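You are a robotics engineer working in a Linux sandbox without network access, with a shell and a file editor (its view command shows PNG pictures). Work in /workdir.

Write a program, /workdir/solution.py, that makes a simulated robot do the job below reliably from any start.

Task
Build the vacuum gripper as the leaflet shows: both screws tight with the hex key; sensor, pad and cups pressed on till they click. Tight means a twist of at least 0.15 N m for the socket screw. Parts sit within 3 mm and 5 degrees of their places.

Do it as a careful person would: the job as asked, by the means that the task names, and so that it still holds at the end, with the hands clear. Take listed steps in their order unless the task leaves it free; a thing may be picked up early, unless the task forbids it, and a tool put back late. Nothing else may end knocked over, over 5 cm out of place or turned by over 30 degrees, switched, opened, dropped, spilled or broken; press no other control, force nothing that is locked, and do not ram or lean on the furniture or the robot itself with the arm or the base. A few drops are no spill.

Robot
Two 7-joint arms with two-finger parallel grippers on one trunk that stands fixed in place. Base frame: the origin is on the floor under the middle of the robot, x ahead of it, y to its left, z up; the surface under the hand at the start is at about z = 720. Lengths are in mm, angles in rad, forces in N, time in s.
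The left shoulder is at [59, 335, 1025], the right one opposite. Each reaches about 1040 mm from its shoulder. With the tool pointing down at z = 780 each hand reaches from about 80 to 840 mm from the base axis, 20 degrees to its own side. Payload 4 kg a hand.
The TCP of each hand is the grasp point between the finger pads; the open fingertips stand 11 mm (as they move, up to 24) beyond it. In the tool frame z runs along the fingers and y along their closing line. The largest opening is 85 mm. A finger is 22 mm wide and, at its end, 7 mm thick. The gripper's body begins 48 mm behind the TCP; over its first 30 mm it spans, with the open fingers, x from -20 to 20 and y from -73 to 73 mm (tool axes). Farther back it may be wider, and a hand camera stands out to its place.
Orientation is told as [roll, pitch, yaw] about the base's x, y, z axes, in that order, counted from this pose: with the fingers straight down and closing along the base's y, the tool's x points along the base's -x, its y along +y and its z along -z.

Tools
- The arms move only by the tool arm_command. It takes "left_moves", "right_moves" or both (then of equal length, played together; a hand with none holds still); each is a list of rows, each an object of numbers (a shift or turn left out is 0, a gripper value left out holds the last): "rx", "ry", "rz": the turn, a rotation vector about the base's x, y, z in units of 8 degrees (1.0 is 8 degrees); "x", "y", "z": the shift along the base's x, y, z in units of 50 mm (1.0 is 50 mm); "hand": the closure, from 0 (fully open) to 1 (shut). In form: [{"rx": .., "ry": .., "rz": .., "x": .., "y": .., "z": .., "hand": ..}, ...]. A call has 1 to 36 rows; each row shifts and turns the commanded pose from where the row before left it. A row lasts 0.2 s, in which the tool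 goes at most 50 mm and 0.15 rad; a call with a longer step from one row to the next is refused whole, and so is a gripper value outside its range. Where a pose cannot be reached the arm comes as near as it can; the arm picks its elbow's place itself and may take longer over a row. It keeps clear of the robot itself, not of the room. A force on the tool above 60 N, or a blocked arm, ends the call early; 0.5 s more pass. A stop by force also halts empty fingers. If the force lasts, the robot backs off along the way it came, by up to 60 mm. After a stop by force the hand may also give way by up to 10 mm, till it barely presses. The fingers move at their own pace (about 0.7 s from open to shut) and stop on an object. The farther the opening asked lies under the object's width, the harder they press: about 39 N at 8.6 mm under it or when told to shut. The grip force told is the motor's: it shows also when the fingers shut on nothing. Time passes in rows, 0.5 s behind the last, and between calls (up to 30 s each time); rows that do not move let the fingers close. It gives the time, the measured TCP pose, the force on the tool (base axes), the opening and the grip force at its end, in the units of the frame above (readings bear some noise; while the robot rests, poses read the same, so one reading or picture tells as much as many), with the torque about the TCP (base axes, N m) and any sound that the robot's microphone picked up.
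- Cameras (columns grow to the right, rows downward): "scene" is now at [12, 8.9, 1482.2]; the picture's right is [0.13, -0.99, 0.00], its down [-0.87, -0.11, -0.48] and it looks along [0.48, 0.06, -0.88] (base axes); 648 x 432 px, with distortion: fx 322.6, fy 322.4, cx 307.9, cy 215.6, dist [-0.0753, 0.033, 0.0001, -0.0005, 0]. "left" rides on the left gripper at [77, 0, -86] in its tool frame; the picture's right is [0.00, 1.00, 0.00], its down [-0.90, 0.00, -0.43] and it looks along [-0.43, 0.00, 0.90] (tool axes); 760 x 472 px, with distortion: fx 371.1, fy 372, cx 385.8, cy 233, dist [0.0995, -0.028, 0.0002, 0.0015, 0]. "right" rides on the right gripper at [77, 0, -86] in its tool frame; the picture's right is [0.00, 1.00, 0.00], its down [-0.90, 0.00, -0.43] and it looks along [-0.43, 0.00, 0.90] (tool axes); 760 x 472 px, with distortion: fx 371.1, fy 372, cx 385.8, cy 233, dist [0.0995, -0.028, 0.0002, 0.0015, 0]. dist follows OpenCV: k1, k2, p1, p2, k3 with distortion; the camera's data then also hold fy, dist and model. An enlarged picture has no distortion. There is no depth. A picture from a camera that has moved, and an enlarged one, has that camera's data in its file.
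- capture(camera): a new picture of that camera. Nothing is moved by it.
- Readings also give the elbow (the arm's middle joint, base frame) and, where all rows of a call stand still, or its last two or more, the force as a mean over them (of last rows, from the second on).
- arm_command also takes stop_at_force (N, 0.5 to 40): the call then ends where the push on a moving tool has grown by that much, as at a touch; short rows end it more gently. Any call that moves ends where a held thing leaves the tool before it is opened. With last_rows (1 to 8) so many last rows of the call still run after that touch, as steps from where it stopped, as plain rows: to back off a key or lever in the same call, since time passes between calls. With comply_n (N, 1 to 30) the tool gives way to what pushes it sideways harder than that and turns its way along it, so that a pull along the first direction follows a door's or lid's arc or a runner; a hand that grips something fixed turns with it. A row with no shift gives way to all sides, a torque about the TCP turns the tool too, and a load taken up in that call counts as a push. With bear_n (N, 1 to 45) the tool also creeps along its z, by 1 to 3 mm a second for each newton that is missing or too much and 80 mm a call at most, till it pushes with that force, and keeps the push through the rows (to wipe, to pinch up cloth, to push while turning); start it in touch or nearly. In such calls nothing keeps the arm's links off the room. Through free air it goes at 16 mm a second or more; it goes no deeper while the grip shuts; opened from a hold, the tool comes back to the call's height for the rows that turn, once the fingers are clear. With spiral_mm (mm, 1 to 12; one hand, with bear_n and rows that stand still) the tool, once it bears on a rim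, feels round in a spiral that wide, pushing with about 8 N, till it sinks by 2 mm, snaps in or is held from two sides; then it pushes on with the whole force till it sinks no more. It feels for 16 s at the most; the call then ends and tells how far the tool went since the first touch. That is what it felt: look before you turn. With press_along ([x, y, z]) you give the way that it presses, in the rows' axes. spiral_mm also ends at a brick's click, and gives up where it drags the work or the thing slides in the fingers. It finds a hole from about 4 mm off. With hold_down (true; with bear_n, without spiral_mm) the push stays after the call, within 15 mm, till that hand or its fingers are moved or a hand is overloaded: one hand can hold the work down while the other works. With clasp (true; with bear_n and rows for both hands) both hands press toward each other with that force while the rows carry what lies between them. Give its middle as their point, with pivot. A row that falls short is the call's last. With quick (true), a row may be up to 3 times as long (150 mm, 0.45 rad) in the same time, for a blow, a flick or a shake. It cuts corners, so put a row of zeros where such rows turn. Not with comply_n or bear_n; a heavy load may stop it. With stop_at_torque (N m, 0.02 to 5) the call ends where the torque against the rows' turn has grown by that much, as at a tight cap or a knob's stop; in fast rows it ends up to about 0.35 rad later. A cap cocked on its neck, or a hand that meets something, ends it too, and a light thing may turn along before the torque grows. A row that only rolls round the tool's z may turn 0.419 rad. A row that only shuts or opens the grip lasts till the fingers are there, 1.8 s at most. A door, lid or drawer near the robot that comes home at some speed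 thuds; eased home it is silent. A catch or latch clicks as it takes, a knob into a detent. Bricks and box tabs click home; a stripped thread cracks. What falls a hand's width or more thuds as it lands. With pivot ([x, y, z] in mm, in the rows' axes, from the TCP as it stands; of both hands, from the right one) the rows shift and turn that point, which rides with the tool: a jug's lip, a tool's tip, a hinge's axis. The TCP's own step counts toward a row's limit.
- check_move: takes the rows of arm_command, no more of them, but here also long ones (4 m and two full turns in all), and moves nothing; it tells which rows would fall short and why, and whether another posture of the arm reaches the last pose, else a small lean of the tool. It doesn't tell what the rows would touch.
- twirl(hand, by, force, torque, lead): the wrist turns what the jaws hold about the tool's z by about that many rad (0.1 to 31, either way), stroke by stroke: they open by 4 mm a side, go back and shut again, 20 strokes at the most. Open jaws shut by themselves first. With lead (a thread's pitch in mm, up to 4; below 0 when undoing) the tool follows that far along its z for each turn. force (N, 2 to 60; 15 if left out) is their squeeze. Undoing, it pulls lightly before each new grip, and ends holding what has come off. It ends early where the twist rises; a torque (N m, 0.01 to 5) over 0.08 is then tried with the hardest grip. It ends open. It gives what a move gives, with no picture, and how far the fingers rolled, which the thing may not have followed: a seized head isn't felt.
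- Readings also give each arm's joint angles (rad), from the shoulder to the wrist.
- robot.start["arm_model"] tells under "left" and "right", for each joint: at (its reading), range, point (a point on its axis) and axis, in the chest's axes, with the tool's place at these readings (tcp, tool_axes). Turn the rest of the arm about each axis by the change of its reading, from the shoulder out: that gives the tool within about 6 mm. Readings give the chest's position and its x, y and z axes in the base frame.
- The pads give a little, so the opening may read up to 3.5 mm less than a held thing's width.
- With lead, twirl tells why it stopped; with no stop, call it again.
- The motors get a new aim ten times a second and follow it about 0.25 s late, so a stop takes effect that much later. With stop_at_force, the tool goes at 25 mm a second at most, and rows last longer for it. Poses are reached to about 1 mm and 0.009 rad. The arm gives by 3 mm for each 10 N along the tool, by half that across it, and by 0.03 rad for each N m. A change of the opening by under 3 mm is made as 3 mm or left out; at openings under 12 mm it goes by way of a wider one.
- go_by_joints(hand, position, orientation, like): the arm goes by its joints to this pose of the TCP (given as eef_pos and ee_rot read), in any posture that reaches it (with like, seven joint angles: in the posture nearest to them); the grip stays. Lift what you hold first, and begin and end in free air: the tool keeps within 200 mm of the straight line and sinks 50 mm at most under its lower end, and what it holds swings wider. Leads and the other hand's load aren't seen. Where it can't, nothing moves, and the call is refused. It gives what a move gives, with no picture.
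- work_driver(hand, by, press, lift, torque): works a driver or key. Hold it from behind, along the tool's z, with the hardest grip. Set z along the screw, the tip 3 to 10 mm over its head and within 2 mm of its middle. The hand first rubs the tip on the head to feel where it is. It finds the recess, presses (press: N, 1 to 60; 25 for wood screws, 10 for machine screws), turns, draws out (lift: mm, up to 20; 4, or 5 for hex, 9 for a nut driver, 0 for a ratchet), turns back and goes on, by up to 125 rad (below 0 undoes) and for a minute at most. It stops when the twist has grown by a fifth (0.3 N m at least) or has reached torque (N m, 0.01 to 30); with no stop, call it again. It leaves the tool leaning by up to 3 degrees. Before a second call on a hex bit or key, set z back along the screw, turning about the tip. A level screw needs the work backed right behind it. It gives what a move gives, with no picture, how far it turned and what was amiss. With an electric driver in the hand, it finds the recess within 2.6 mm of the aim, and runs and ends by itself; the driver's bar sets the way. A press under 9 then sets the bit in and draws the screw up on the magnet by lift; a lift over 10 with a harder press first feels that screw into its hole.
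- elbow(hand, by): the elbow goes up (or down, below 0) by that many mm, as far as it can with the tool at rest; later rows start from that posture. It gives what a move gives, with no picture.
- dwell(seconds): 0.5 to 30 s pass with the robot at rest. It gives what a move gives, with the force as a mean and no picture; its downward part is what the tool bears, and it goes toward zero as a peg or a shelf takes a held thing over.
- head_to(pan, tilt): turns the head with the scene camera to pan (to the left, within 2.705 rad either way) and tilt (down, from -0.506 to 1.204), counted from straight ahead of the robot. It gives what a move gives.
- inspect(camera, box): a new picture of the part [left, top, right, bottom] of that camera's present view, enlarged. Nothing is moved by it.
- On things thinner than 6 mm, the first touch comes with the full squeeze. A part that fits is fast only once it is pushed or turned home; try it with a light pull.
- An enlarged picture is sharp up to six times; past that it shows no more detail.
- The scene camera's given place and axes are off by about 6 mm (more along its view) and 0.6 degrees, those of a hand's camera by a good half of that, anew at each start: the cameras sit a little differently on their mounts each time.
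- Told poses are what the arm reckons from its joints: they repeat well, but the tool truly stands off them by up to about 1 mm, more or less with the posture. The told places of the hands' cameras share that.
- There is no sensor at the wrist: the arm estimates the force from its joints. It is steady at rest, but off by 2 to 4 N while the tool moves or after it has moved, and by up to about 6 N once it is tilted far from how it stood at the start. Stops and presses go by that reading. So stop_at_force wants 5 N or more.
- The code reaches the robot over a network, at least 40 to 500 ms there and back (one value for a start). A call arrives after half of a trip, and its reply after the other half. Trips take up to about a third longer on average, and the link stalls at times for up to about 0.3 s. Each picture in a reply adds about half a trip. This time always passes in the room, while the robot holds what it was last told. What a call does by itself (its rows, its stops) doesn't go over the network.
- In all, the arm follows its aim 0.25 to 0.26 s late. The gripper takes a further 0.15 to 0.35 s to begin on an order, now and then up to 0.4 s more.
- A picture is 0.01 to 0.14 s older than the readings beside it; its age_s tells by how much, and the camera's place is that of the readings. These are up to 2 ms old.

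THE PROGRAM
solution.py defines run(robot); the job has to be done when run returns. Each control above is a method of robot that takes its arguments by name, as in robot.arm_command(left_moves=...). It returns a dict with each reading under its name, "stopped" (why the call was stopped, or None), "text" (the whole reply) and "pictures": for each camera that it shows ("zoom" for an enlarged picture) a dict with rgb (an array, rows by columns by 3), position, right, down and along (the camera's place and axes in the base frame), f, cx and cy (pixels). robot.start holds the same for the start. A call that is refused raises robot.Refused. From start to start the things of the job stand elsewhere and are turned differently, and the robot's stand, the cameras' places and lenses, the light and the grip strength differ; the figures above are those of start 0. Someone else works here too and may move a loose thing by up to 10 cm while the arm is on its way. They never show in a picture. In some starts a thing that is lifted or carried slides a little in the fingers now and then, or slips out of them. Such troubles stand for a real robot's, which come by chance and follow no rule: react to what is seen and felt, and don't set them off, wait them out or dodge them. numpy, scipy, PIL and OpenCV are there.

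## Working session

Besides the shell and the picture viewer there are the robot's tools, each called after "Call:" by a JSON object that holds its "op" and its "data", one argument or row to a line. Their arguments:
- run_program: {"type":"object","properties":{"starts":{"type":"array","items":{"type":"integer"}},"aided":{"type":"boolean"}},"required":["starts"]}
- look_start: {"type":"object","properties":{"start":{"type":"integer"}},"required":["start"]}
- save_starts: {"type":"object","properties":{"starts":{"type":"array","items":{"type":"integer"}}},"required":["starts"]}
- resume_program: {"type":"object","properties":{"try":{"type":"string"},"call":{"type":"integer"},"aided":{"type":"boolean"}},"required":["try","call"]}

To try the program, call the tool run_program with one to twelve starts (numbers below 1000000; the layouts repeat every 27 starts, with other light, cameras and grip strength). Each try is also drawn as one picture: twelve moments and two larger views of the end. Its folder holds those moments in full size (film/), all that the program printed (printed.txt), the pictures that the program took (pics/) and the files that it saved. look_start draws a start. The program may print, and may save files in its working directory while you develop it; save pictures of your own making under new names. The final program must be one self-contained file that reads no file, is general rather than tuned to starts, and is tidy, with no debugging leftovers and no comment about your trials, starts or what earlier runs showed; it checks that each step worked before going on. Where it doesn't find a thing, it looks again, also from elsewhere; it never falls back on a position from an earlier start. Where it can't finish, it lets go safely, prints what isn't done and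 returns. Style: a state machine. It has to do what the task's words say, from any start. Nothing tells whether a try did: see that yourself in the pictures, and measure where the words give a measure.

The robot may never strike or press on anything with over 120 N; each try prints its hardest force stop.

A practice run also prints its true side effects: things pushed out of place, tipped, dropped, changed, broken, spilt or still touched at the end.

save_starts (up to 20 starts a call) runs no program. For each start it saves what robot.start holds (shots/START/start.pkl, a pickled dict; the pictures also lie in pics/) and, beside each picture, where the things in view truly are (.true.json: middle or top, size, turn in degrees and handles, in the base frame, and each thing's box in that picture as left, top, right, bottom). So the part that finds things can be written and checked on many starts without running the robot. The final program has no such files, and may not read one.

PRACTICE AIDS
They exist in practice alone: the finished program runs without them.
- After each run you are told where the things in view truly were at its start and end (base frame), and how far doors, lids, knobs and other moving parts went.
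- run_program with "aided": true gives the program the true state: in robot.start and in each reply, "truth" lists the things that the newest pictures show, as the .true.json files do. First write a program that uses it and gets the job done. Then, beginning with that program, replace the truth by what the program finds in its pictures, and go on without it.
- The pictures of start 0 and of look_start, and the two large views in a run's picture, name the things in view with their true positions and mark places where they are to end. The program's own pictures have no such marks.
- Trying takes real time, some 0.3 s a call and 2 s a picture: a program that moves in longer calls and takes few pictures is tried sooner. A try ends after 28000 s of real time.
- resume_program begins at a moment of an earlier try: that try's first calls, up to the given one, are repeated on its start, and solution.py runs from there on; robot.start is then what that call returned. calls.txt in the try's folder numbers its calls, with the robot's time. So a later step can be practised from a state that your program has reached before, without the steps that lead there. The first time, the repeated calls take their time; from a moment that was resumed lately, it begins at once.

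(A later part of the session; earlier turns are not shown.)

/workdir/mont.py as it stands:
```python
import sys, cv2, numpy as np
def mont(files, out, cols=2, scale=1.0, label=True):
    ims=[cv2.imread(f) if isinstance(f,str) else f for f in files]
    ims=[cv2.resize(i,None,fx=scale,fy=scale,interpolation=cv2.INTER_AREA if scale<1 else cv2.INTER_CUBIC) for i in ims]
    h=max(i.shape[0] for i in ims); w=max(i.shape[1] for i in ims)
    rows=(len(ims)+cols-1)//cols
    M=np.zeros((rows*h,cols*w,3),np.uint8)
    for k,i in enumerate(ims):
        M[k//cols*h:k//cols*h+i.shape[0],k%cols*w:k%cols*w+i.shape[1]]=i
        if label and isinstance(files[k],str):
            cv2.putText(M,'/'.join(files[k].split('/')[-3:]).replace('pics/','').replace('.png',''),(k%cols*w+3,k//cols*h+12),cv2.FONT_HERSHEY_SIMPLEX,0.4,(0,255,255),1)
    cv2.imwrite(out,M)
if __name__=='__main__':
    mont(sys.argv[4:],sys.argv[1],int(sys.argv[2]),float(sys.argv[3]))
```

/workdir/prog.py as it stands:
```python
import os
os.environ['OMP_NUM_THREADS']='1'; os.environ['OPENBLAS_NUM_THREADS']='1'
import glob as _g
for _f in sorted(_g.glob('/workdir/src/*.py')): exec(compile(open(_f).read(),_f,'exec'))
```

```bash
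cd /workdir && cat src/k_hand.py
```

```text
# ---------------------------------------------------------------------------------------------
# A hand's skills
# ---------------------------------------------------------------------------------------------

CLUTTER = box(0, 0, 0, 28, 900, 900)
CALIBRATION_VIEWS = ((0, 0.45, 230, 0.4), (1.6, 0.35, 200, 0), (2.4, 0.3, 260, 0),
                     (0, 0.3, 230, -0.4), (-1.6, 0.35, 200, 0), (-2.4, 0.3, 260, 0))
GLARE = 0.75
PRESS_LIMIT = 52.0
TIGHT_TORQUE = 0.4


class Hand:
    """An arm with its camera.

    held is the thing in the fingers, grip its pose in the tool frame, hold the faces that it is held by.
    stand and plate are the poses of the stand and the mounted plate as this hand measures them.
    """

    def __init__(self, robot, name):
        self.arm = Arm(robot, name)
        self.camera = Camera(self.arm)
        self.bench = self.other = self.stand = self.plate = None
        self.held = self.grip = self.hold = None
        self.parked = False

    # Moving about

    def park(self):
        if not self.parked:
            self.move(self.arm.parking, STROKE)
            self.parked = True

    def travel(self, goal, width=None):
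        """Goes to the goal round all that is known to be in the way, once the other hand is parked."""
        self.other.park()
        self.parked = False
        self.move(goal, width)

    def move(self, goal, width):
        arm, start = self.arm, self.arm.pose
        route = [goal]
        if self.bench:
            obstacles = self.surroundings()
            ends = [(pose.p, self.gap(obstacles, pose, width or arm.opening)) for pose in (start, goal)]
            routes = [[goal]] + [[arm.within_reach(Pose((end.p[0] - back, end.p[1], max(end.p[2], TABLE + height)), end.R))
                                  for end in (start, goal)] + [goal]
                                 for back in (0, 70) for height in (90, 120, 160, 200, 250)]
            least = np.inf
            for candidate in routes:
                risk = self.risk(candidate, obstacles, ends, width or arm.opening, least)
                least, route = min((least, route), (risk, candidate), key=lambda r: r[0])
                if least <= 0:
                    break
            if least > 18:
                raise Trouble("there is no free way")
        arm.go([(pose, 35 if self.held else 45) for pose in route], width)
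        arm.raise_elbow()

    def surroundings(self):
        bench = self.bench
        return Obstacles(bench.hurdles(self.held) + bench.fixed([CLUTTER]) + [self.arm.parked_other()])

    def gap(self, obstacles, tool, width, most=25.0):
        gap = clearance(obstacles, tool, width, most)
        return min(gap, obstacles.gap((tool @ self.grip)(self.held.kind.shape.skin), most)) if self.held else gap

    def risk(self, route, obstacles, ends, width, enough):
        """How much nearer than wanted the route comes to an obstacle; near its ends it may come as near as they are."""
        risk = -1.0
        for a, b in zip([self.arm.pose] + route, route):
            for pose in self.arm.between(a, b, 20):
                wanted = min(24, *(gap - 2 + 0.2 * np.linalg.norm(pose.p - end) for end, gap in ends))
                risk = max(risk, wanted - self.gap(obstacles, pose, width))
                if risk >= enough:
                    return risk
        return risk

    def back_off(self, distance=STANDOFF):
        pose = self.arm.pose
        self.arm.go([(pose + -distance * pose.axis, 15)])

    # Looking

    def calibrate(self, stand):
        """Finds the camera's error, the table's colour and the stand's pose; tells how well they fit."""
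        arm, camera, aim = self.arm, self.camera, stand(UP * 40)
        views = []
        for twist, lean, distance, aside in CALIBRATION_VIEWS:
            R = arm.leaning(aim, lean, twist)
            pose = arm.within_reach(Pose(aim - R @ camera.mount(distance * unit([aside, -0.12, 1])), R), 725)
            self.travel(pose + UP * max(0, TABLE + 140 - pose.p[2]), STROKE)
            views.append(camera.shoot(aim, 150))
        camera.table = table_colour(views)
        self.stand, camera.error, share = calibrate(views, stand)
        self.plate = self.stand + UP * PLATE_LEVEL
        return share

    def observe(self, point, field, slant=0.5, distance=230, earlier=(), but=(), shrink=1):
        """Goes where the point can be seen, from another side than in the earlier views, and takes a picture."""
        sights = [s for s in sight_lines(slant) if all(angle(s, point - v.pose.p) > 1.2 * slant for v in earlier)]
        screens, obstacles = Obstacles(self.bench.screens(*but)), self.surroundings()
        options = [(cost + 8 * screens.hide(point + 8 * RING[::6], point - farther * distance * sight).mean() + 3.5 * farther, pose)
                   for farther in (1, 1.2, 1.45)
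                   for sight, (cost, pose) in zip(sights, self.camera.vantages(point, sights, farther * distance))]
        for cost, pose in sorted(options, key=lambda option: option[0]):
            if cost < 50 and self.gap(obstacles, pose, STROKE) > 24:
                self.travel(pose)
                return self.camera.shoot(point, field, shrink)
        raise Trouble("there is no place to look from")

    def locate(self, kind, place, *but):
        """The pose of a thing of this kind near the place, from two or three sides; None if there is none."""
        views = []
        for count in (1, 2, 3):
            views.append(self.observe(place, kind.field, earlier=views[-1:], but=but, shrink=kind.shrink))
            if count > 1:
                pose, value = recognise(kind, views, place, self.bench, *but)
                if value > kind.proof + 0.15 or value < kind.proof - 0.15:
                    break
        return pose if value > kind.proof else None

    def refit(self, thing, pose, slack, frame=np.eye(3), views=None):
        """The thing's pose near the given one, from where the camera is or from these views, and its merit."""
        kind, place = thing.kind, pose(thing.kind.shape.middle)
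        views = views or [self.camera.shoot(place, kind.field - 15, kind.shrink)]
        shots = kind.shots(views, place, self.bench.screens(thing))
        pose = fit(kind.shape, pose, shots, [3.0] + SPANS, slack, frame)[0]
        return pose, merit(kind, pose, shots, GLARE if kind.colour is black else 0.0)

    def measure_grip(self):
        """Looks how the held thing lies in the fingers; tells how far it has slid."""
        arm, thing, kind, shape = self.arm, self.held, self.held.kind, self.held.kind.shape
        if not self.still_holds():
            raise Slipped(f"the {kind.name} is no longer in the fingers")
        tool = arm.pose
        before = tool @ self.grip
        middle = before(shape.middle)
        view = self.camera.shoot(middle, kind.field - 15, kind.shrink)
        sight = unit(middle - view.pose.p)
        frame = np.array([np.cross(tool.R[:, 1], sight), tool.R[:, 1], sight]).T
        spin = 0.03 if shape is PLATE else 0.005
        pose, value = self.refit(thing, before, [1.5, 0.3, 0.2, 0.01, 0.03, spin], frame, [view])
        if value < kind.proof + 0.1 or np.linalg.norm(pose(shape.middle) - middle) > 1.5:
            lies = [turn(a * tool.R[:, 1]) @ before.R for a in np.arange(-0.8, 0.81, 0.1)]
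            found = guesses(shape, kind.shots([view], middle, []), middle, lies, 8, 8)[:4]
            for guess in [pose] + [onto_fingers(guess, before, tool, view, shape) for _, guess in found]:
                other, better = self.refit(thing, guess, [1.5, 0.3, 1.5, 0.01, 0.06, spin], frame, [view])
                pose, value = max((pose, value), (other, better - 0.06), key=lambda f: f[1])
        thing.pose = pose if value > kind.proof - 0.15 else before
        self.grip = tool.inverse() @ thing.pose
        return np.linalg.norm(thing.pose(shape.skin) - before(shape.skin), axis=1).max()

    def measure_key(self):
        """Holds the key over the bare table, where its dark tip stands out, and looks how it leans in the fingers."""
        arm, key = self.arm, self.held
        tip = self.bench.bare_spot(key, arm.side) + 45 * UP
        R = arm.leaning(tip)
        self.travel(Pose(tip - R @ self.grip.p, R))
        if not self.still_holds():
            raise Slipped("the key is no longer in the fingers")
        before = arm.pose @ self.grip
        shots = TIP.shots([self.camera.shoot(before.p, 50, TIP.shrink)], before.p, [])
        guess = guesses(KEY_TIP, shots, before(KEY_TIP.middle), [before.R], 10, 0)[0][1]
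        found = fit(KEY_TIP, guess, shots, SPANS, [3, 3, 0, 0, 0, 0])[0]
        if merit(TIP, found, shots) < TIP.proof:
            self.measure_grip()
            return
        lean = turn(swing(before.axis, before(HANDLE.pose.p) - found.p))
        self.grip = arm.pose.inverse() @ Pose(found.p, lean @ before.R)

    def measure_work(self):
        """Measures the mounted plate, or the stand while there is none, from where the camera is."""
        plate = next((thing for thing in self.bench.of_kind(KINDS["plate"]) if thing.seat), None)
        view = self.camera.shoot(self.plate(UP * 15), 170)
        if plate:
            pose, value = self.refit(plate, self.plate, [1.5, 1.5, 1, 0.003, 0.003, 0.02], views=[view])
            if value > 0.25:
                self.plate = plate.pose = pose
        else:
            screens = [s for thing in self.bench.things for s in thing.solids]
            shot = Shot(view, self.stand.p, STAND.radius, screens=screens)
            pose, share, count = fit(STAND, self.stand, [shot], SPANS[1:], [0.7, 0.7, 0.5, 0, 0, 0.005])
            self.plate = (pose if share * count > 25 else self.stand) + UP * PLATE_LEVEL

    # Taking up and putting down

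    def still_holds(self):
        """Whether the held thing is between the fingers. A rigid one keeps them apart; a soft one has to be seen."""
        arm, kind = self.arm, self.held.kind
        arm.rest()
        if arm.opening > self.hold.width - self.hold.squeeze + 1.5:
            return True
        if kind.shape is not CUP:
            return False
        pose = arm.pose @ self.grip
        view = self.camera.shoot(pose(CUP.middle), kind.field, kind.shrink)
        return (kind.shots([view], pose.p, [])[0].tinted(CUP, pose) or 0) > 0.4

    def pick(self, thing, visit):
        """Grips the thing as planned, after a last look at it, and lifts it clear."""
        arm, hold = self.arm, visit.hold
        self.travel(visit.tool + -STANDOFF * visit.tool.axis, min(hold.width + PLAY, STROKE))
        tilts = 0.02 * (min(thing.pose.tilt, np.pi - thing.pose.tilt) > 0.01)
        pose, value = self.refit(thing, visit.pose, [2, 2, 0.5, tilts, tilts, 0.06])
        thing.sure = False
        if value < thing.kind.proof - 0.1 or np.linalg.norm(pose.p - visit.pose.p) > 4:
            raise Trouble(f"the {thing.kind.name} is not where it was")
        tool = pose @ visit.pose.inverse() @ visit.tool
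        if arm.feel(tool, step=5) > 2.5:
            self.back_off()
            raise Trouble(f"something is in the way of the fingers at the {thing.kind.name}")
        arm.settle(tool, 0.7)
        missed = tool.local(arm.pose.p) * [1, 0, 1]
        self.hold = hold
        arm.set_width(hold.width - hold.squeeze)
        arm.rest()
        if not -4.6 < arm.opening - hold.width < 3 or (arm.read("grip_force") < 2 and thing.kind.shape is not CUP):
            arm.set_width(hold.width + PLAY)
            self.back_off()
            raise Trouble(f"the fingers did not get the {thing.kind.name}")
        self.held, self.grip, thing.seat = thing, tool.inverse() @ pose + -missed, None
        arm.go([(tool + shift, 12) for shift in visit.way])

    def hover(self, goals, height):
        """Brings the held thing over the best of the goals, as it really lies in the fingers; gives the visit."""
        for _ in range(3):
            grips = [(self.grip.inverse(), 0.0, self.hold)]
            visits = (best_visit(self.bench, self.arm, self.held, grips, goals, daring) for daring in (0, 1.5))
            visit = next((visit for visit in visits if visit), None)
            if not visit:
                break
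            self.travel(visit.tool + UP * height)
            if self.held.kind.shape is KEY or self.measure_grip() < 3:
                return visit
        raise Trouble(f"the {self.held.kind.name} cannot be put there as it lies in the fingers")

    def let_go(self):
        thing, arm = self.held, self.arm
        thing.pose, thing.sure = arm.pose @ self.grip, False
        arm.set_width(self.hold.width + PLAY)
        self.held = None
        self.back_off()

    def lay_down(self, poses):
        """Lays the held thing on the table, in the best of these poses."""
        visit = self.hover([(pose, 0.0) for pose in poses], 35)
        self.arm.feel(visit.pose @ self.grip.inverse(), step=5)
        self.let_go()

    def insert(self, seat):
        """Puts the held thing on its pins or in its hole, and lets go."""
        arm, middle, on_work = self.arm, seat.kind.shape.middle, seat is not KEY_SEAT
        frame = self.plate if on_work else self.stand + UP * PLATE_LEVEL
        visit = self.hover(seat.goals(frame), seat.entry - seat.drops[0] + 22)
        depth = seat.entry - (visit.pose(middle) - seat.pose(frame)(middle))[2]
        goal, enough = visit.pose, max(depth - 5, 2.5)
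        for attempt in range(3):
            if attempt and on_work:
                self.measure_grip()
            if on_work:
                self.measure_work()
                goal = self.plate @ frame.inverse() @ visit.pose
            tool = goal @ self.grip.inverse()
            above = tool + UP * (depth + 3)
            if arm.feel(above, step=5) < 2:
                arm.settle(above, 0.35)
                if arm.feel(tool, step=3 if depth < 15 else 5) > enough:
                    self.wriggle()
                if arm.pose.p[2] - tool.p[2] <= enough:
                    self.let_go()
                    return
            arm.go([(Pose((*arm.pose.p[:2], above.p[2] + 19), arm.pose.R), 10)])
        raise Trouble(f"the {seat.kind.name} does not go into its place")

    def wriggle(self):
        """Feels round for the hole with a light push."""
        self.arm.play([{}] * 3, bear_n=8, spiral_mm=4, press_along=[0, 0, -1])

    # Pressing and screwing

    def pressing_pose(self, thing, seat):
        """The cost and the tool pose for laying the shut fingertips on top of the thing."""
        top = seat.pose(self.plate)(UP * (thing.kind.shape.height + 1))
        tips = np.array([(11 * a, 7 * b, fingertip(0)) for a, b in CORNERS])
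        hurdles, options = Obstacles(self.bench.hurdles(thing)), [(np.inf, None)]
        for lean, twist in itertools.product(np.arange(0, 0.45, 0.05), np.arange(-4, 5) * np.pi / 8):
            R = self.arm.leaning(top, lean, twist)
            lowest = np.average(tips, 0, np.exp(-(tips @ R[2]) / 0.4))
            pose = Pose(top - R @ lowest, R)
            if clearance(hurdles, pose, 0, 4) > 3:
                options.append((self.arm.strain(pose.p + 15 * UP, R) + (lean / 0.12) ** 2, pose))
        return min(options, key=lambda option: option[0])

    def press(self, tool):
        """Presses down with the shut fingertips, in small steps, till there is a click; tells if there was one."""
        arm = self.arm
        self.travel(tool + UP * 25, 0.0)
        arm.rest()
        arm.feel(tool + UP * 5, step=5)
        arm.settle(tool + UP * 5)
        arm.rest()
        idle, pushed, arm.sounds = arm.force, np.zeros(3), ""
        if arm.feel(tool + -4 * UP, step=2.5) > 0.8:
            for _ in range(12):
                arm.rest()
                load = arm.force - idle
                if "snap" in arm.sounds or load[2] > PRESS_LIMIT - 4:
                    break
                # Under load the arm gives way sideways too, which would jam the part: the steps make up for it.
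                step = np.array([*(0.22 * load[:2]), -min(2.2, 0.3 * (PRESS_LIMIT - load[2]))])
                pushed += step
                if arm.play([dict(zip("xyz", map(float, step / 50)))]):
                    pushed[:] = 0
                    break
        arm.play([dict(zip("xyz", map(float, shift / 50))) for shift in (-pushed, 12 * UP, 25 * UP)])
        return "snap" in arm.sounds

    def over_screw(self, tip, twist=0.0):
        """The most upright tool pose within reach that has the held key's tip at this point."""
        arm = self.arm
        for lean in np.arange(0, 0.2, 0.004):
            R = arm.leaning(tip, lean, twist)
            tool = Pose(tip - R @ self.grip.p, R)
            if np.linalg.norm(tool.p - WRIST_TO_TCP * tool.axis - arm.shoulder) < 730:
                break
        return tool

    def drive(self, head):
        """Turns the screw in with the held key; head is the top of the loose screw. Tells if it got tight."""
        arm = self.arm
        self.travel(arm.within_reach(self.over_screw(head + 6 * UP) + 35 * UP, 729))
        if arm.feel(self.over_screw(head + 6 * UP), step=5) > 3:
            self.back_off()
            raise Trouble("the key met something over the screw")
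        turned, stopped = 0.0, None
        for _ in range(10):
            sunk = min(turned * SCREW_PITCH / (2 * np.pi), SCREW_TRAVEL - 2)
            twist = wrap(lean_and_yaw(arm.pose.R)[1] - arm.azimuth(head) - np.pi)
            arm.settle(self.over_screw(head + (6 - sunk) * UP, twist))
            stopped = arm.call("work_driver", hand=arm.name, by=90, press=10, lift=5, torque=TIGHT_TORQUE)
            turned += arm.reply["turned"]
            if stopped:
                break
        down = arm.pose(self.grip.p)[2] < head[2] - SCREW_TRAVEL - 2
        self.back_off(35)
        return "twist has" in (stopped or "") and down


def onto_fingers(guess, before, tool, view, shape):
    """A guess at a held thing's pose, slid along the line of sight to where it is nearest to its last pose."""
    middle = guess(shape.middle)
    ray = unit(middle - view.pose.p)
    shift = (before(shape.middle) - middle) @ ray * ray
    shift -= (middle + shift - before(shape.middle)) @ tool.R[:, 1] * tool.R[:, 1]
    return guess + shift
```

```bash
cd /workdir && cat src/l_job.py; cat dev.py; cat lg
```

```text
# ---------------------------------------------------------------------------------------------
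# The job
# ---------------------------------------------------------------------------------------------

TROUBLES_PER_STEP = 10
KEY_GRIPS = [(Pose((0, 0, KEY.height - 36 + fingertip(16)), R), 0.0, HOLDS["key"][0]) for R in HOLDS["key"][0].tools]


class Job:
    """The state machine. Each state is a method that gives the next state, or None at the end."""

    def __init__(self, robot):
        self.robot = robot
        self.left, self.right = self.hands = Hand(robot, "left"), Hand(robot, "right")
        self.left.other, self.right.other = self.right, self.left
        self.bench = None
        self.done, self.tight = {}, set()
        self.seat = self.thing = self.take = self.leave = None
        self.troubles = self.searches = 0
        self.slipped = False

    def run(self):
        state = self.find_bench
        while state:
            try:
                state = state()
            except (Trouble, self.robot.Refused) as trouble:
                print(f"{state.__name__}: {trouble}")
                self.troubles += 1
                self.slipped = isinstance(trouble, Slipped)
                if self.troubles > TROUBLES_PER_STEP + 3:
                    state = self.report
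                elif self.troubles > TROUBLES_PER_STEP:
                    state = self.finish
                else:
                    state = self.recover

    # What the states share

    @property
    def arms(self):
        return [hand.arm for hand in self.hands]

    @property
    def hand(self):
        """The hand that does the present carry."""
        return next((hand for hand in self.hands if self.take and hand.arm is self.take.arm), None)

    def hand_for(self, place):
        """The hand that is at work if the place is not far over on the other side, else the one on that side."""
        return max(self.hands, key=lambda hand: hand.arm.side * place[1] + (0 if hand.parked else 140))

    def missing(self, kind):
        return sum(seat.kind is kind for seat in SEATS + [KEY_SEAT]) - len(self.bench.of_kind(kind))

    def scan(self, points, slant):
        """Yields pictures till all these points of the table have been seen."""
        screens = Obstacles(self.bench.screens())
        while len(points):
            hands = [self.hand_for(point) for point in points]
            hand = min(hands, key=lambda hand: hand.parked)
            own = points[[other is hand for other in hands]]
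            first = own[(own[:, 1] * hand.arm.side - 0.1 * abs(own[:, 0] - hand.arm.pose.p[0])).argmax()]
            near = own[np.linalg.norm(own - first, axis=1) < 135]
            aim = near[(np.linalg.norm(near[:, None] - points, axis=2) < 135).sum(1).argmax()]
            view = hand.observe(aim, 230, slant, 300)
            seen = (view.inside(view.project(points), 25) & ~Obstacles(view.hand).hide(points, view.pose.p)
                    & ~screens.hide(points, view.pose.p))
            points = points[~seen & (np.linalg.norm(points - aim, axis=1) > 70)]
            yield view

    def search(self, kinds, around, radius, thorough=False):
        """Looks over the table round a place, and adds the missing things of these kinds that it finds."""
        bench = self.bench
        points = bench.stand([(x, y, 15) for x in range(-375, 286, 30) for y in range(-585, 586, 30)])
        points = points[np.linalg.norm((points - around)[:, :2], axis=1) < radius]
        points = points[~Obstacles(bench.sheet(10)).hide(points, bench.stand((-400, 0, 2000)))]
        kinds = [kind for kind in kinds if self.missing(kind)]
        for kind, seen in sightings(kinds, self.scan(points, 0.55 if thorough else 0.25), bench, thorough).items():
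            places = [place for value, place in seen[:self.missing(kind) + 3] if value > kind.proof - (0.3 if thorough else 0.15)]
            while places and self.missing(kind):
                likely = places[:self.missing(kind)]
                place = places.pop(int(np.argmin([self.hand_for(place).parked for place in likely])))
                pose = self.hand_for(place).locate(kind, place)
                if pose and all(np.linalg.norm(pose(kind.shape.middle) - thing.middle) > 8 for thing in bench.of_kind(kind)):
                    bench.things.append(Thing(kind, pose))

    def make_sure(self, thing):
        """Finds a thing again that may have moved, or forgets it if it is not near where it was."""
        pose = self.hand_for(thing.middle).locate(thing.kind, thing.middle, thing)
        if pose:
            thing.pose, thing.sure = pose, True
        else:
            self.bench.things.remove(thing)
            self.search([thing.kind], thing.middle, 140)

    def errand(self, things, goals):
        """Plans the next carry of one of the things, or of a thing that is in their way."""
        bench, best = self.bench, (np.inf,)
        for thing in things:
            best = min(best, (*plan(bench, self.arms, thing, goals), thing), key=lambda b: b[0])
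            if best[0] < CARRY_COST + 2.5:
                break
        if np.isinf(best[0]):
            best = self.unblock(things[0], goals)
        if np.isinf(best[0]):
            things[0].sure = False
            raise Trouble(f"no grip is found for the {things[0].kind.name}")
        _, self.take, self.leave, self.thing = best
        return self.pick

    def unblock(self, thing, goals):
        """A carry that frees the thing of a neighbour, else one that passes closer to what is in the way."""
        bench = self.bench
        near = sorted((other for other in bench.things if other is not thing and not other.seat
                       and np.linalg.norm(other.middle - thing.middle) < 70 + other.kind.shape.radius + thing.kind.shape.radius),
                      key=lambda other: np.linalg.norm(other.middle - thing.middle))
        for count in range(1, len(near) + 1):
            if np.isfinite(plan(bench, self.arms, thing, goals, near[:count])[0]):
                aside = plan(bench, self.arms, near[count - 1], [])
                if np.isfinite(aside[0]):
                    return *aside, near[count - 1]
        for daring in (1.5, 3.5):
            best = plan(bench, self.arms, thing, goals, daring=daring)
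            if np.isfinite(best[0]):
                break
        return *best, thing

    def will_be_shut_in(self, thing):
        """Whether the thing will be much harder to take up once the steps before its own are done."""
        if np.linalg.norm(thing.middle - self.bench.stand.p) > 150 or thing.kind is KEY_SEAT.kind:
            return False
        earlier = list(itertools.takewhile(lambda seat: seat.kind is not thing.kind, SEATS))
        later = Bench(self.bench.stand, self.bench.leaflet)
        later.things = [other for other in self.bench.things if all(other.kind is not seat.kind for seat in earlier)]
        now = plan(later, self.arms, thing, [])[0]
        later.things += [Thing(seat.kind, seat.pose(self.right.plate)) for seat in earlier]
        return plan(later, self.arms, thing, [])[0] > now + 2.5

    def sits_right(self, hand, views):
        """Whether the pictures show the thing in its seat."""
        kind, wanted = self.thing.kind, self.seat.pose(hand.plate)
        pose, value = hand.refit(self.thing, wanted, [0.8, 0.8, 2, 0.02, 0.02, 0.02], views=views)
        return value > kind.proof - 0.1 and np.linalg.norm(pose(kind.shape.middle) - wanted(kind.shape.middle)) < 2.8

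    # The states

    def find_bench(self):
        for hand in self.hands:
            hand.park()
        self.left.arm.rest()
        view = View(self.robot.inspect(camera="scene", box=[0, 0, *self.robot.start["pictures"]["scene"]["rgb"].shape[1::-1]])["pictures"]["zoom"])
        stand = find_stand(view)
        leaflet, share = find_leaflet(view, stand)
        if share < 0.5:
            raise Trouble("the bench is not recognised")
        self.bench = self.left.bench = self.right.bench = Bench(stand, leaflet)
        self.bench.things.append(Thing(KEY_SEAT.kind, stand @ KEY_HOME, sure=False))
        return self.calibrate

    def calibrate(self):
        for hand in (self.right, self.left):
            if hand.calibrate(self.bench.stand) < 0.55:
                raise Trouble(f"the stand is not recognised by the {hand.arm.name} camera")
            self.bench.stand = hand.stand
        return self.survey

    def survey(self):
        self.search(KINDS.values(), self.bench.stand.p, 480)
        return self.choose

    def choose(self):
        """Decides what is to be done next."""
        bench = self.bench
        unsure = [thing for thing in bench.things if not thing.sure]
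        if unsure:
            self.make_sure(unsure[0])
            return self.choose
        key_is_home = any(bench.in_rack(key.pose) for key in bench.of_kind(KEY_SEAT.kind))
        self.seat = next((seat for seat in SEATS if seat not in self.done), None) if key_is_home else KEY_SEAT
        if self.seat not in (KEY_SEAT, GASKET_SEAT, PLATE_SEAT, *SCREW_SEATS) and len(self.tight) < len(SCREW_SEATS):
            return self.fetch_key
        if not self.seat:
            return self.finish
        if self.seat is PLATE_SEAT:
            for thing in bench.things:
                if not thing.seat and thing.kind is not PLATE_SEAT.kind and self.will_be_shut_in(thing):
                    return self.errand([thing], [])
        things = [thing for thing in bench.of_kind(self.seat.kind) if not thing.seat]
        if not things:
            return self.look_again
        place = self.seat.pose(self.right.plate).p
        things.sort(key=lambda thing: np.linalg.norm(thing.middle - place))
        return self.errand(things, self.seat.goals(self.right.plate))

    def look_again(self):
        """Searches round the stand, then the whole table, from ever other sides."""
        self.searches += 1
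        if self.searches > 4:
            print(f"no {self.seat.kind.name} is found")
            return self.finish
        radius = 200 if self.searches == 1 else np.inf
        self.search([self.seat.kind], self.bench.stand.p, radius, thorough=self.searches != 2)
        return self.choose

    def pick(self):
        self.hand.pick(self.thing, self.take)
        return self.carry

    def carry(self):
        at_seat = np.linalg.norm((self.leave.pose.p - self.seat.pose(self.right.plate).p)[:2]) < 1
        if not at_seat or self.thing.kind is not self.seat.kind:
            return self.lay_down
        return self.return_key if self.seat is KEY_SEAT else self.insert

    def lay_down(self):
        self.hand.lay_down([self.leave.pose])
        return self.choose

    def insert(self):
        self.hand.arm.sounds = ""
        self.hand.insert(self.seat)
        return self.check

    def check(self):
        """Looks whether the thing has come to its seat."""
        hand, thing, seat = self.hand, self.thing, self.seat
        thing.pose = seat.pose(hand.plate)
        views = None
        for look in range(3):
            if look:
                views = [hand.observe(thing.middle, thing.kind.field, earlier=views or (), but=[thing], shrink=thing.kind.shrink)]
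            if self.sits_right(hand, views):
                thing.sure, thing.seat = True, seat
                return self.press if seat.click and "snap" not in hand.arm.sounds else self.tick_off
        raise Trouble(f"the {seat.name} does not sit right")

    def press(self):
        poses = [(*hand.pressing_pose(self.thing, self.seat), hand) for hand in self.hands]
        _, tool, hand = min(poses, key=lambda p: p[0] + 1.5 * p[2].parked)
        if not tool or not hand.press(tool):
            raise Trouble(f"the {self.seat.name} did not click")
        return self.tick_off

    def tick_off(self):
        self.done[self.seat] = self.thing
        self.troubles = self.searches = 0
        return self.choose

    def fetch_key(self):
        hand, self.thing = self.right, self.bench.of_kind(KEY_SEAT.kind)[0]
        hand.observe(hand.plate(UP * 15), 170)
        hand.measure_work()
        self.take = best_visit(self.bench, hand.arm, self.thing, KEY_GRIPS, [(self.thing.pose, 0.0)])
        if not self.take:
            self.thing.sure = False
            raise Trouble("the key cannot be reached")
        hand.pick(self.thing, self.take)
        return self.tighten

    def tighten(self):
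        hand, seat = self.right, next(seat for seat in SCREW_SEATS if seat not in self.tight)
        for _ in range(2):
            hand.measure_key()
            if np.hypot(*hand.grip.p[:2]) > 3:
                raise Trouble("the key leans in the fingers")
            if hand.drive(seat.pose(hand.plate)(UP * SCREW.height)):
                self.tight.add(seat)
                self.done[seat].pose += -SCREW_TRAVEL * UP
                self.troubles = 0
                return self.tighten if len(self.tight) < len(SCREW_SEATS) else self.return_key
        raise Trouble(f"the {seat.name} does not get tight")

    def return_key(self):
        self.hand.measure_key()
        self.hand.insert(KEY_SEAT)
        return self.choose

    def recover(self):
        """Frees the hands after a trouble."""
        if not self.bench:
            return self.find_bench
        if not (self.left.stand and self.right.stand):
            return self.calibrate
        hand = self.hand
        if hand and hand.held:
            thing = hand.held
            if not hand.still_holds():
                thing.pose, hand.held = hand.arm.pose @ hand.grip, None
                self.bench.things.remove(thing)
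                hand.back_off()
                self.search([thing.kind], thing.middle, 140)
            elif thing.kind is KEY_SEAT.kind and self.troubles % 4:
                return self.return_key
            elif self.slipped and self.troubles % 4:
                return self.carry
            else:
                hand.lay_down(resting_poses(self.bench, thing))
        if self.thing and self.thing.seat and self.thing.seat not in self.done:
            return self.press
        return self.choose

    def finish(self):
        for hand in self.hands:
            if hand.held:
                hand.lay_down(resting_poses(self.bench, hand.held))
            hand.park()
        return self.report

    def report(self):
        open_ = [seat.name for seat in SEATS if seat not in self.done]
        open_ += [f"tightening the {seat.name}" for seat in SCREW_SEATS if seat not in self.tight]
        print("Not done: " + ", ".join(open_) if open_ else "The gripper is built.")


def run(robot):
    Job(robot).run()
"""Dev harness: tracing, pictures, checkpoints."""
import os,sys,time,pickle,glob,traceback,io
import prog as P
import numpy as np, cv2
cv2.setNumThreads(1)
np.set_printoptions(precision=1,suppress=True,linewidth=200)
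NAMES={'suction cup':'cup','guide collar':'collar','cell sensor':'sensor','flange gasket':'gasket','lifting pad':'pad','socket screw':'screw','stem spring':'spring','gripper plate':'plate'}
class S: n=0; t=0.; depth=0; log=None; truth=None; job=None; rb=None; stop=None
def log(*a):
    S.log.write(f'{S.n:4d} {S.t:6.1f} '+'  '*S.depth+' '.join(fmt(x) for x in a)+'\n'); S.log.flush()
def fmt(x):
    if isinstance(x,str): return x
    if isinstance(x,P.Pose):
        return f'<{x.p[0]:.1f} {x.p[1]:.1f} {x.p[2]:.1f} t{np.degrees(x.tilt):.0f}@{np.degrees(np.arctan2(x.axis[1],x.axis[0])):.0f} y{np.degrees(x.yaw):.0f}>'
    if isinstance(x,P.Thing): return x.kind.name+str(x.middle)
    if isinstance(x,(P.Kind,P.Seat,P.Arm)): return x.name
    if isinstance(x,P.Hand): return x.arm.name[0].upper()
    if isinstance(x,P.Visit): return f'({x.arm.name} at {fmt(x.pose)} tool {fmt(x.tool)} w{x.hold.width} way{len(x.way)})'
    if isinstance(x,(float,np.floating)): return f'{x:.2f}'
    if isinstance(x,np.ndarray): return str(x) if x.size<8 else f'arr{len(x)}'
    if isinstance(x,(list,tuple)): return '['+' '.join(fmt(y) for y in x)+']' if len(x)<5 else f'list{len(x)}'
    if isinstance(x,P.View): return f'v{getattr(x,"n","")}'
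    if isinstance(x,(P.Job,P.Bench)): return ''
    if callable(x): return x.__name__
    return str(x)[:40]
def trace(owner,name,enter=True,after=None):
    f=getattr(owner,name)
    def g(*a,**k):
        head=name+' '+' '.join(fmt(x) for x in a)+''.join(f' {n}={fmt(v)}' for n,v in k.items())
        if enter: log(head)
        S.depth+=1; t0=time.process_time()
        try: r=f(*a,**k)
        except BaseException as e:
            S.depth-=1; log('!!',name,type(e).__name__,str(e)); raise
        S.depth-=1
        x=after(r,*a,**k) if after else ''
        if not enter: log(head,'->',r,x or '',f'cpu{time.process_time()-t0:.1f}' if time.process_time()-t0>1 else '')
        elif r is not None or x: log('=',name,r,x or '')
        return r
    g.__name__=name; setattr(owner,name,g)
def image(view,up=1): return cv2.resize(np.clip(255*(np.maximum(view.tone[...,::-1]**2-4,0)/330)**0.7,0,255).astype(np.uint8),None,fx=up,fy=up,interpolation=cv2.INTER_CUBIC)
def overlay(tag,views,shape,pose,text=''):
    ims=[]
    for v in views[:3]:
        up=760/v.size[0]; im=image(v,up)
        if pose is not None:
            for u in P.Shot(v,pose.p,shape.radius).edges(shape,pose)[1]:
                u=(u+0.5)*up-0.5; cv2.circle(im,(int(u[0]*16),int(u[1]*16)),16,(0,255,255),-1,cv2.LINE_AA,4)
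        ims.append(im)
    im=np.hstack(ims); cv2.putText(im,f'{S.n} {tag} {text}',(5,28),0,0.9,(0,255,0),2)
    cv2.imwrite(f'o{S.n:04d}_{tag}.jpg',im,[1,80])
def near_truth(kind,middle):
    T=[t for t in S.truth or [] if NAMES.get(t['name'])==kind.name]
    if not T: return ''
    t=min(T,key=lambda t:np.linalg.norm(middle-t['centre'])); return f"err{middle-t['centre']} tilt{t['tilt']}"
class Robot:
    def __init__(s,robot): s._r=robot; s.start=robot.start; s.Refused=robot.Refused
    def __getattr__(s,name):
        f=getattr(s._r,name)
        def g(**k):
            S.n+=1
            r=f(**k); S.t=r.get('time_s',S.t)
            if r.get('truth'): S.truth=r['truth']
            extra=[l for l in r['text'].split('\n') if l.startswith(('heard','stopped','turned'))]
            if name=='inspect':
                S.last=r['pictures']['zoom']
                if os.path.exists('/workdir/KEEP'):
                    p=dict(S.last); p.pop('rgb'); a=[h.arm for h in S.job.hands if h.arm.name==k['camera']]; p['tool']=[(x.pose.p,x.pose.R,x.opening) for x in a]; p['camera']=k['camera']; pickle.dump(p,open(f'p{S.n:04d}.pkl','wb'))
            elif name not in('arm_command','dwell') or extra or 'spiral_mm' in k:
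                h=k.get('hand') or ('left' if 'left_moves' in k else 'right')
                log('   .',name,{a:b for a,b in k.items() if 'moves' not in a}.__repr__(),'|'.join(extra)[:230],np.array(r[h+'_eef_pos']),'F',np.array(r[h+'_wrist_force']))
                if name=='work_driver' or 'spiral_mm' in k: log('   .',[l for l in r['text'].split('\n') if not l.startswith(('left_','right_','chest','head','time'))].__repr__())
            return r
        return g
def constants():
    C={('kind',n):k for n,k in P.KINDS.items()}; C.update({('seat',i):s for i,s in enumerate(P.SEATS+[P.KEY_SEAT])})
    C.update({('hold',n,i):h for n,H in P.HOLDS.items() for i,h in enumerate(H)}); C[('robot',)]=S.rb; return C
def save(job,path):
    ids={id(v):k for k,v in constants().items() if v is not None}
    class Pk(pickle.Pickler):
        def persistent_id(s,o): return ids.get(id(o))
    for h in job.hands: h.arm.reply={k:v for k,v in h.arm.reply.items() if k!='pictures'}
    Pk(open(path,'wb')).dump((S.n,S.t,job))
def restore(path):
    C=constants()
    class U(pickle.Unpickler):
        def persistent_load(s,i): return C[i]
    return U(open(path,'rb')).load()
def install():
    J,H,A=P.Job,P.Hand,P.Arm
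    choose=J.choose
    def chk(job):
        save(job,f'ck{S.n:04d}.pkl')
        if S.stop and S.stop(job): return None
        return choose(job)
    J.choose=chk
    for n in 'find_bench calibrate survey choose look_again pick lay_down insert check press fetch_key tighten inspect recover finish search make_sure unblock'.split():
        if hasattr(J,n): trace(J,n)
    trace(J,'sits_right',False); trace(J,'will_be_shut_in',False)
    for n in 'pick hover lay_down insert wriggle press drive'.split(): trace(H,n)
    trace(J,'return_key'); trace(H,'still_holds',False,lambda r,h:f'op{h.arm.opening} gf{h.arm.read("grip_force")}')
    trace(H,'measure_key',False,lambda r,h:fmt(h.grip))
    mer=P.merit
    def me(kind,pose,shots,*a):
        r=mer(kind,pose,shots,*a)
        if kind is P.TIP: log('tip',r); overlay('tip',[shots[0].view],kind.shape,pose,f'{r:.2f}')
        return r
    P.merit=me
    trace(H,'calibrate',False,lambda r,h,*a:fmt(h.stand)+str(h.camera.error))
    trace(H,'locate',False,lambda r,h,kind,*a:near_truth(kind,r(kind.shape.middle)) if r else '')
    trace(H,'measure_grip',False,lambda r,h:fmt(h.grip)+' '+fmt(h.held)+' op'+fmt(h.arm.opening)+' '+near_truth(h.held.kind,h.held.middle))
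    trace(H,'measure_work',False,lambda r,h:fmt(h.plate))
    trace(H,'pressing_pose',False)
    trace(H,'let_go',False,lambda r,h:'')
    trace(A,'feel',False,lambda r,a,g,*x,**k:f'at{a.pose.p} F{a.force} op{a.opening}')
    trace(A,'settle',False,lambda r,a,g,*x,**k:f'off{a.pose.p-g.p}')
    trace(A,'set_width',False,lambda r,a,w:f'op{a.opening} gf{a.read("grip_force")} F{a.force}')
    trace(A,'go',False,lambda r,a,*x,**k:f'q{np.array(a.read("joint angles"))}')
    trace(P,'plan',False)
    shoot=P.Camera.shoot
    def sh(c,*a,**k):
        v=shoot(c,*a,**k); v.n=S.n; S.view=v; return v
    P.Camera.shoot=sh
    refit=H.refit
    def rf(h,thing,pose,slack,frame=np.eye(3),views=None,**k):
        r=refit(h,thing,pose,slack,frame,views,**k); m=thing.kind.shape.middle
        log('refit',thing.kind,r[1],'moved',r[0](m)-pose(m),f'turned{np.degrees(P.Rotation.from_matrix(r[0].R@pose.R.T).magnitude()):.1f}',near_truth(thing.kind,r[0](m)))
        overlay(thing.kind.name,views or [S.view],thing.kind.shape,r[0],f'{r[1]:.2f}'); return r
    H.refit=rf
    rec=P.recognise
    def rc(kind,views,place,*a,**k):
        r=rec(kind,views,place,*a,**k)
        if not k.get('quick'):
            log('recognise',kind,views,place,'->',*r); overlay('find_'+kind.name,views,kind.shape,r[0],f'{r[1]:.2f}')
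        return r
    P.recognise=rc
    trace(P,'sightings',False,lambda r,*a:''.join(f'\n{S.n} {S.t:.0f} seen {k.name}: '+' '.join(f'{v:.2f}{p[:2].round()}' for v,p in s) for k,s in r.items()))
    scan=J.scan
    def sc(*a,**k):
        ims=[]
        for v in scan(*a,**k):
            ims.append(cv2.resize(image(v),(380,236),interpolation=cv2.INTER_AREA)); yield v
        log('scan',len(ims),'views')
        ims+=[ims[0]*0]*(-len(ims)%4) if ims else []
        if ims: cv2.imwrite(f'o{S.n:04d}_scan.jpg',np.vstack([np.hstack(ims[i:i+4]) for i in range(0,len(ims),4)]),[1,85])
    J.scan=sc
    def pr(*a):
        print(f'[{S.n} {S.t:.0f}s]',*a); log('PRINT',*a)
    P.print=pr
def run(robot,stop=None,resume=None):
    S.log=open('log.txt','w'); S.rb=Robot(robot); S.stop=stop; S.truth=robot.start.get('truth'); install(); t0=time.time()
    try:
        if robot.start['time_s']>0:
            for f in sorted(glob.glob('/workdir/runs/*/ck*.pkl'),reverse=True):
                try: n,t,job=restore(f)
                except Exception: continue
                if abs(t-robot.start['time_s'])<0.6 and all(np.linalg.norm(np.array(robot.start[h.arm.name+'_eef_pos'])-h.arm.pose.p)<3 for h in job.hands): break
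            else: raise SystemExit('no checkpoint')
            S.n=n; log('resumed',f)
            for h in job.hands: h.arm.reply=robot.start
            job.find_bench=job.choose
            if resume: resume(job)
        else: job=P.Job(S.rb)
        S.job=job; job.run()
    except Exception:
        log(traceback.format_exc()); print(traceback.format_exc()[-900:])
    print(f'calls {S.n} sim {S.t:.0f} real {time.time()-t0:.0f} cpu {time.process_time():.0f} MB {__import__("resource").getrusage(0).ru_maxrss//1024}')
#!/bin/bash
# lg run from to [width]
awk -v a=$2 -v b=$3 '$1>=a && $1<=b' runs/$1/log.txt | grep -v -E " go | = |will_be_shut_in|\[\] -> \[|let_go|measure_work|   \. \[" | sed -E 's/ +/ /g' | cut -c1-${4:-170}
```

```bash
cd /workdir && ls runs/016_start0/ | grep tip; ls runs/016_start3/ | grep tip; python3 mont.py v/a.png 3 0.6 $(ls runs/016_start0/*_tip.jpg | head -3) $(ls runs/016_start3/*_tip.jpg | head -3) $(ls runs/016_start4/*_tip.jpg | head -3)
```

```text
o0458_tip.jpg
o0476_tip.jpg
o0487_tip.jpg
o0491_tip.jpg
o0649_tip.jpg
o0677_tip.jpg
o0704_tip.jpg
o0731_tip.jpg
o0757_tip.jpg
o0784_tip.jpg
o0412_tip.jpg
o0431_tip.jpg
o0440_tip.jpg
o0456_tip.jpg
o0473_tip.jpg
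o0504_tip.jpg
o0518_tip.jpg
```

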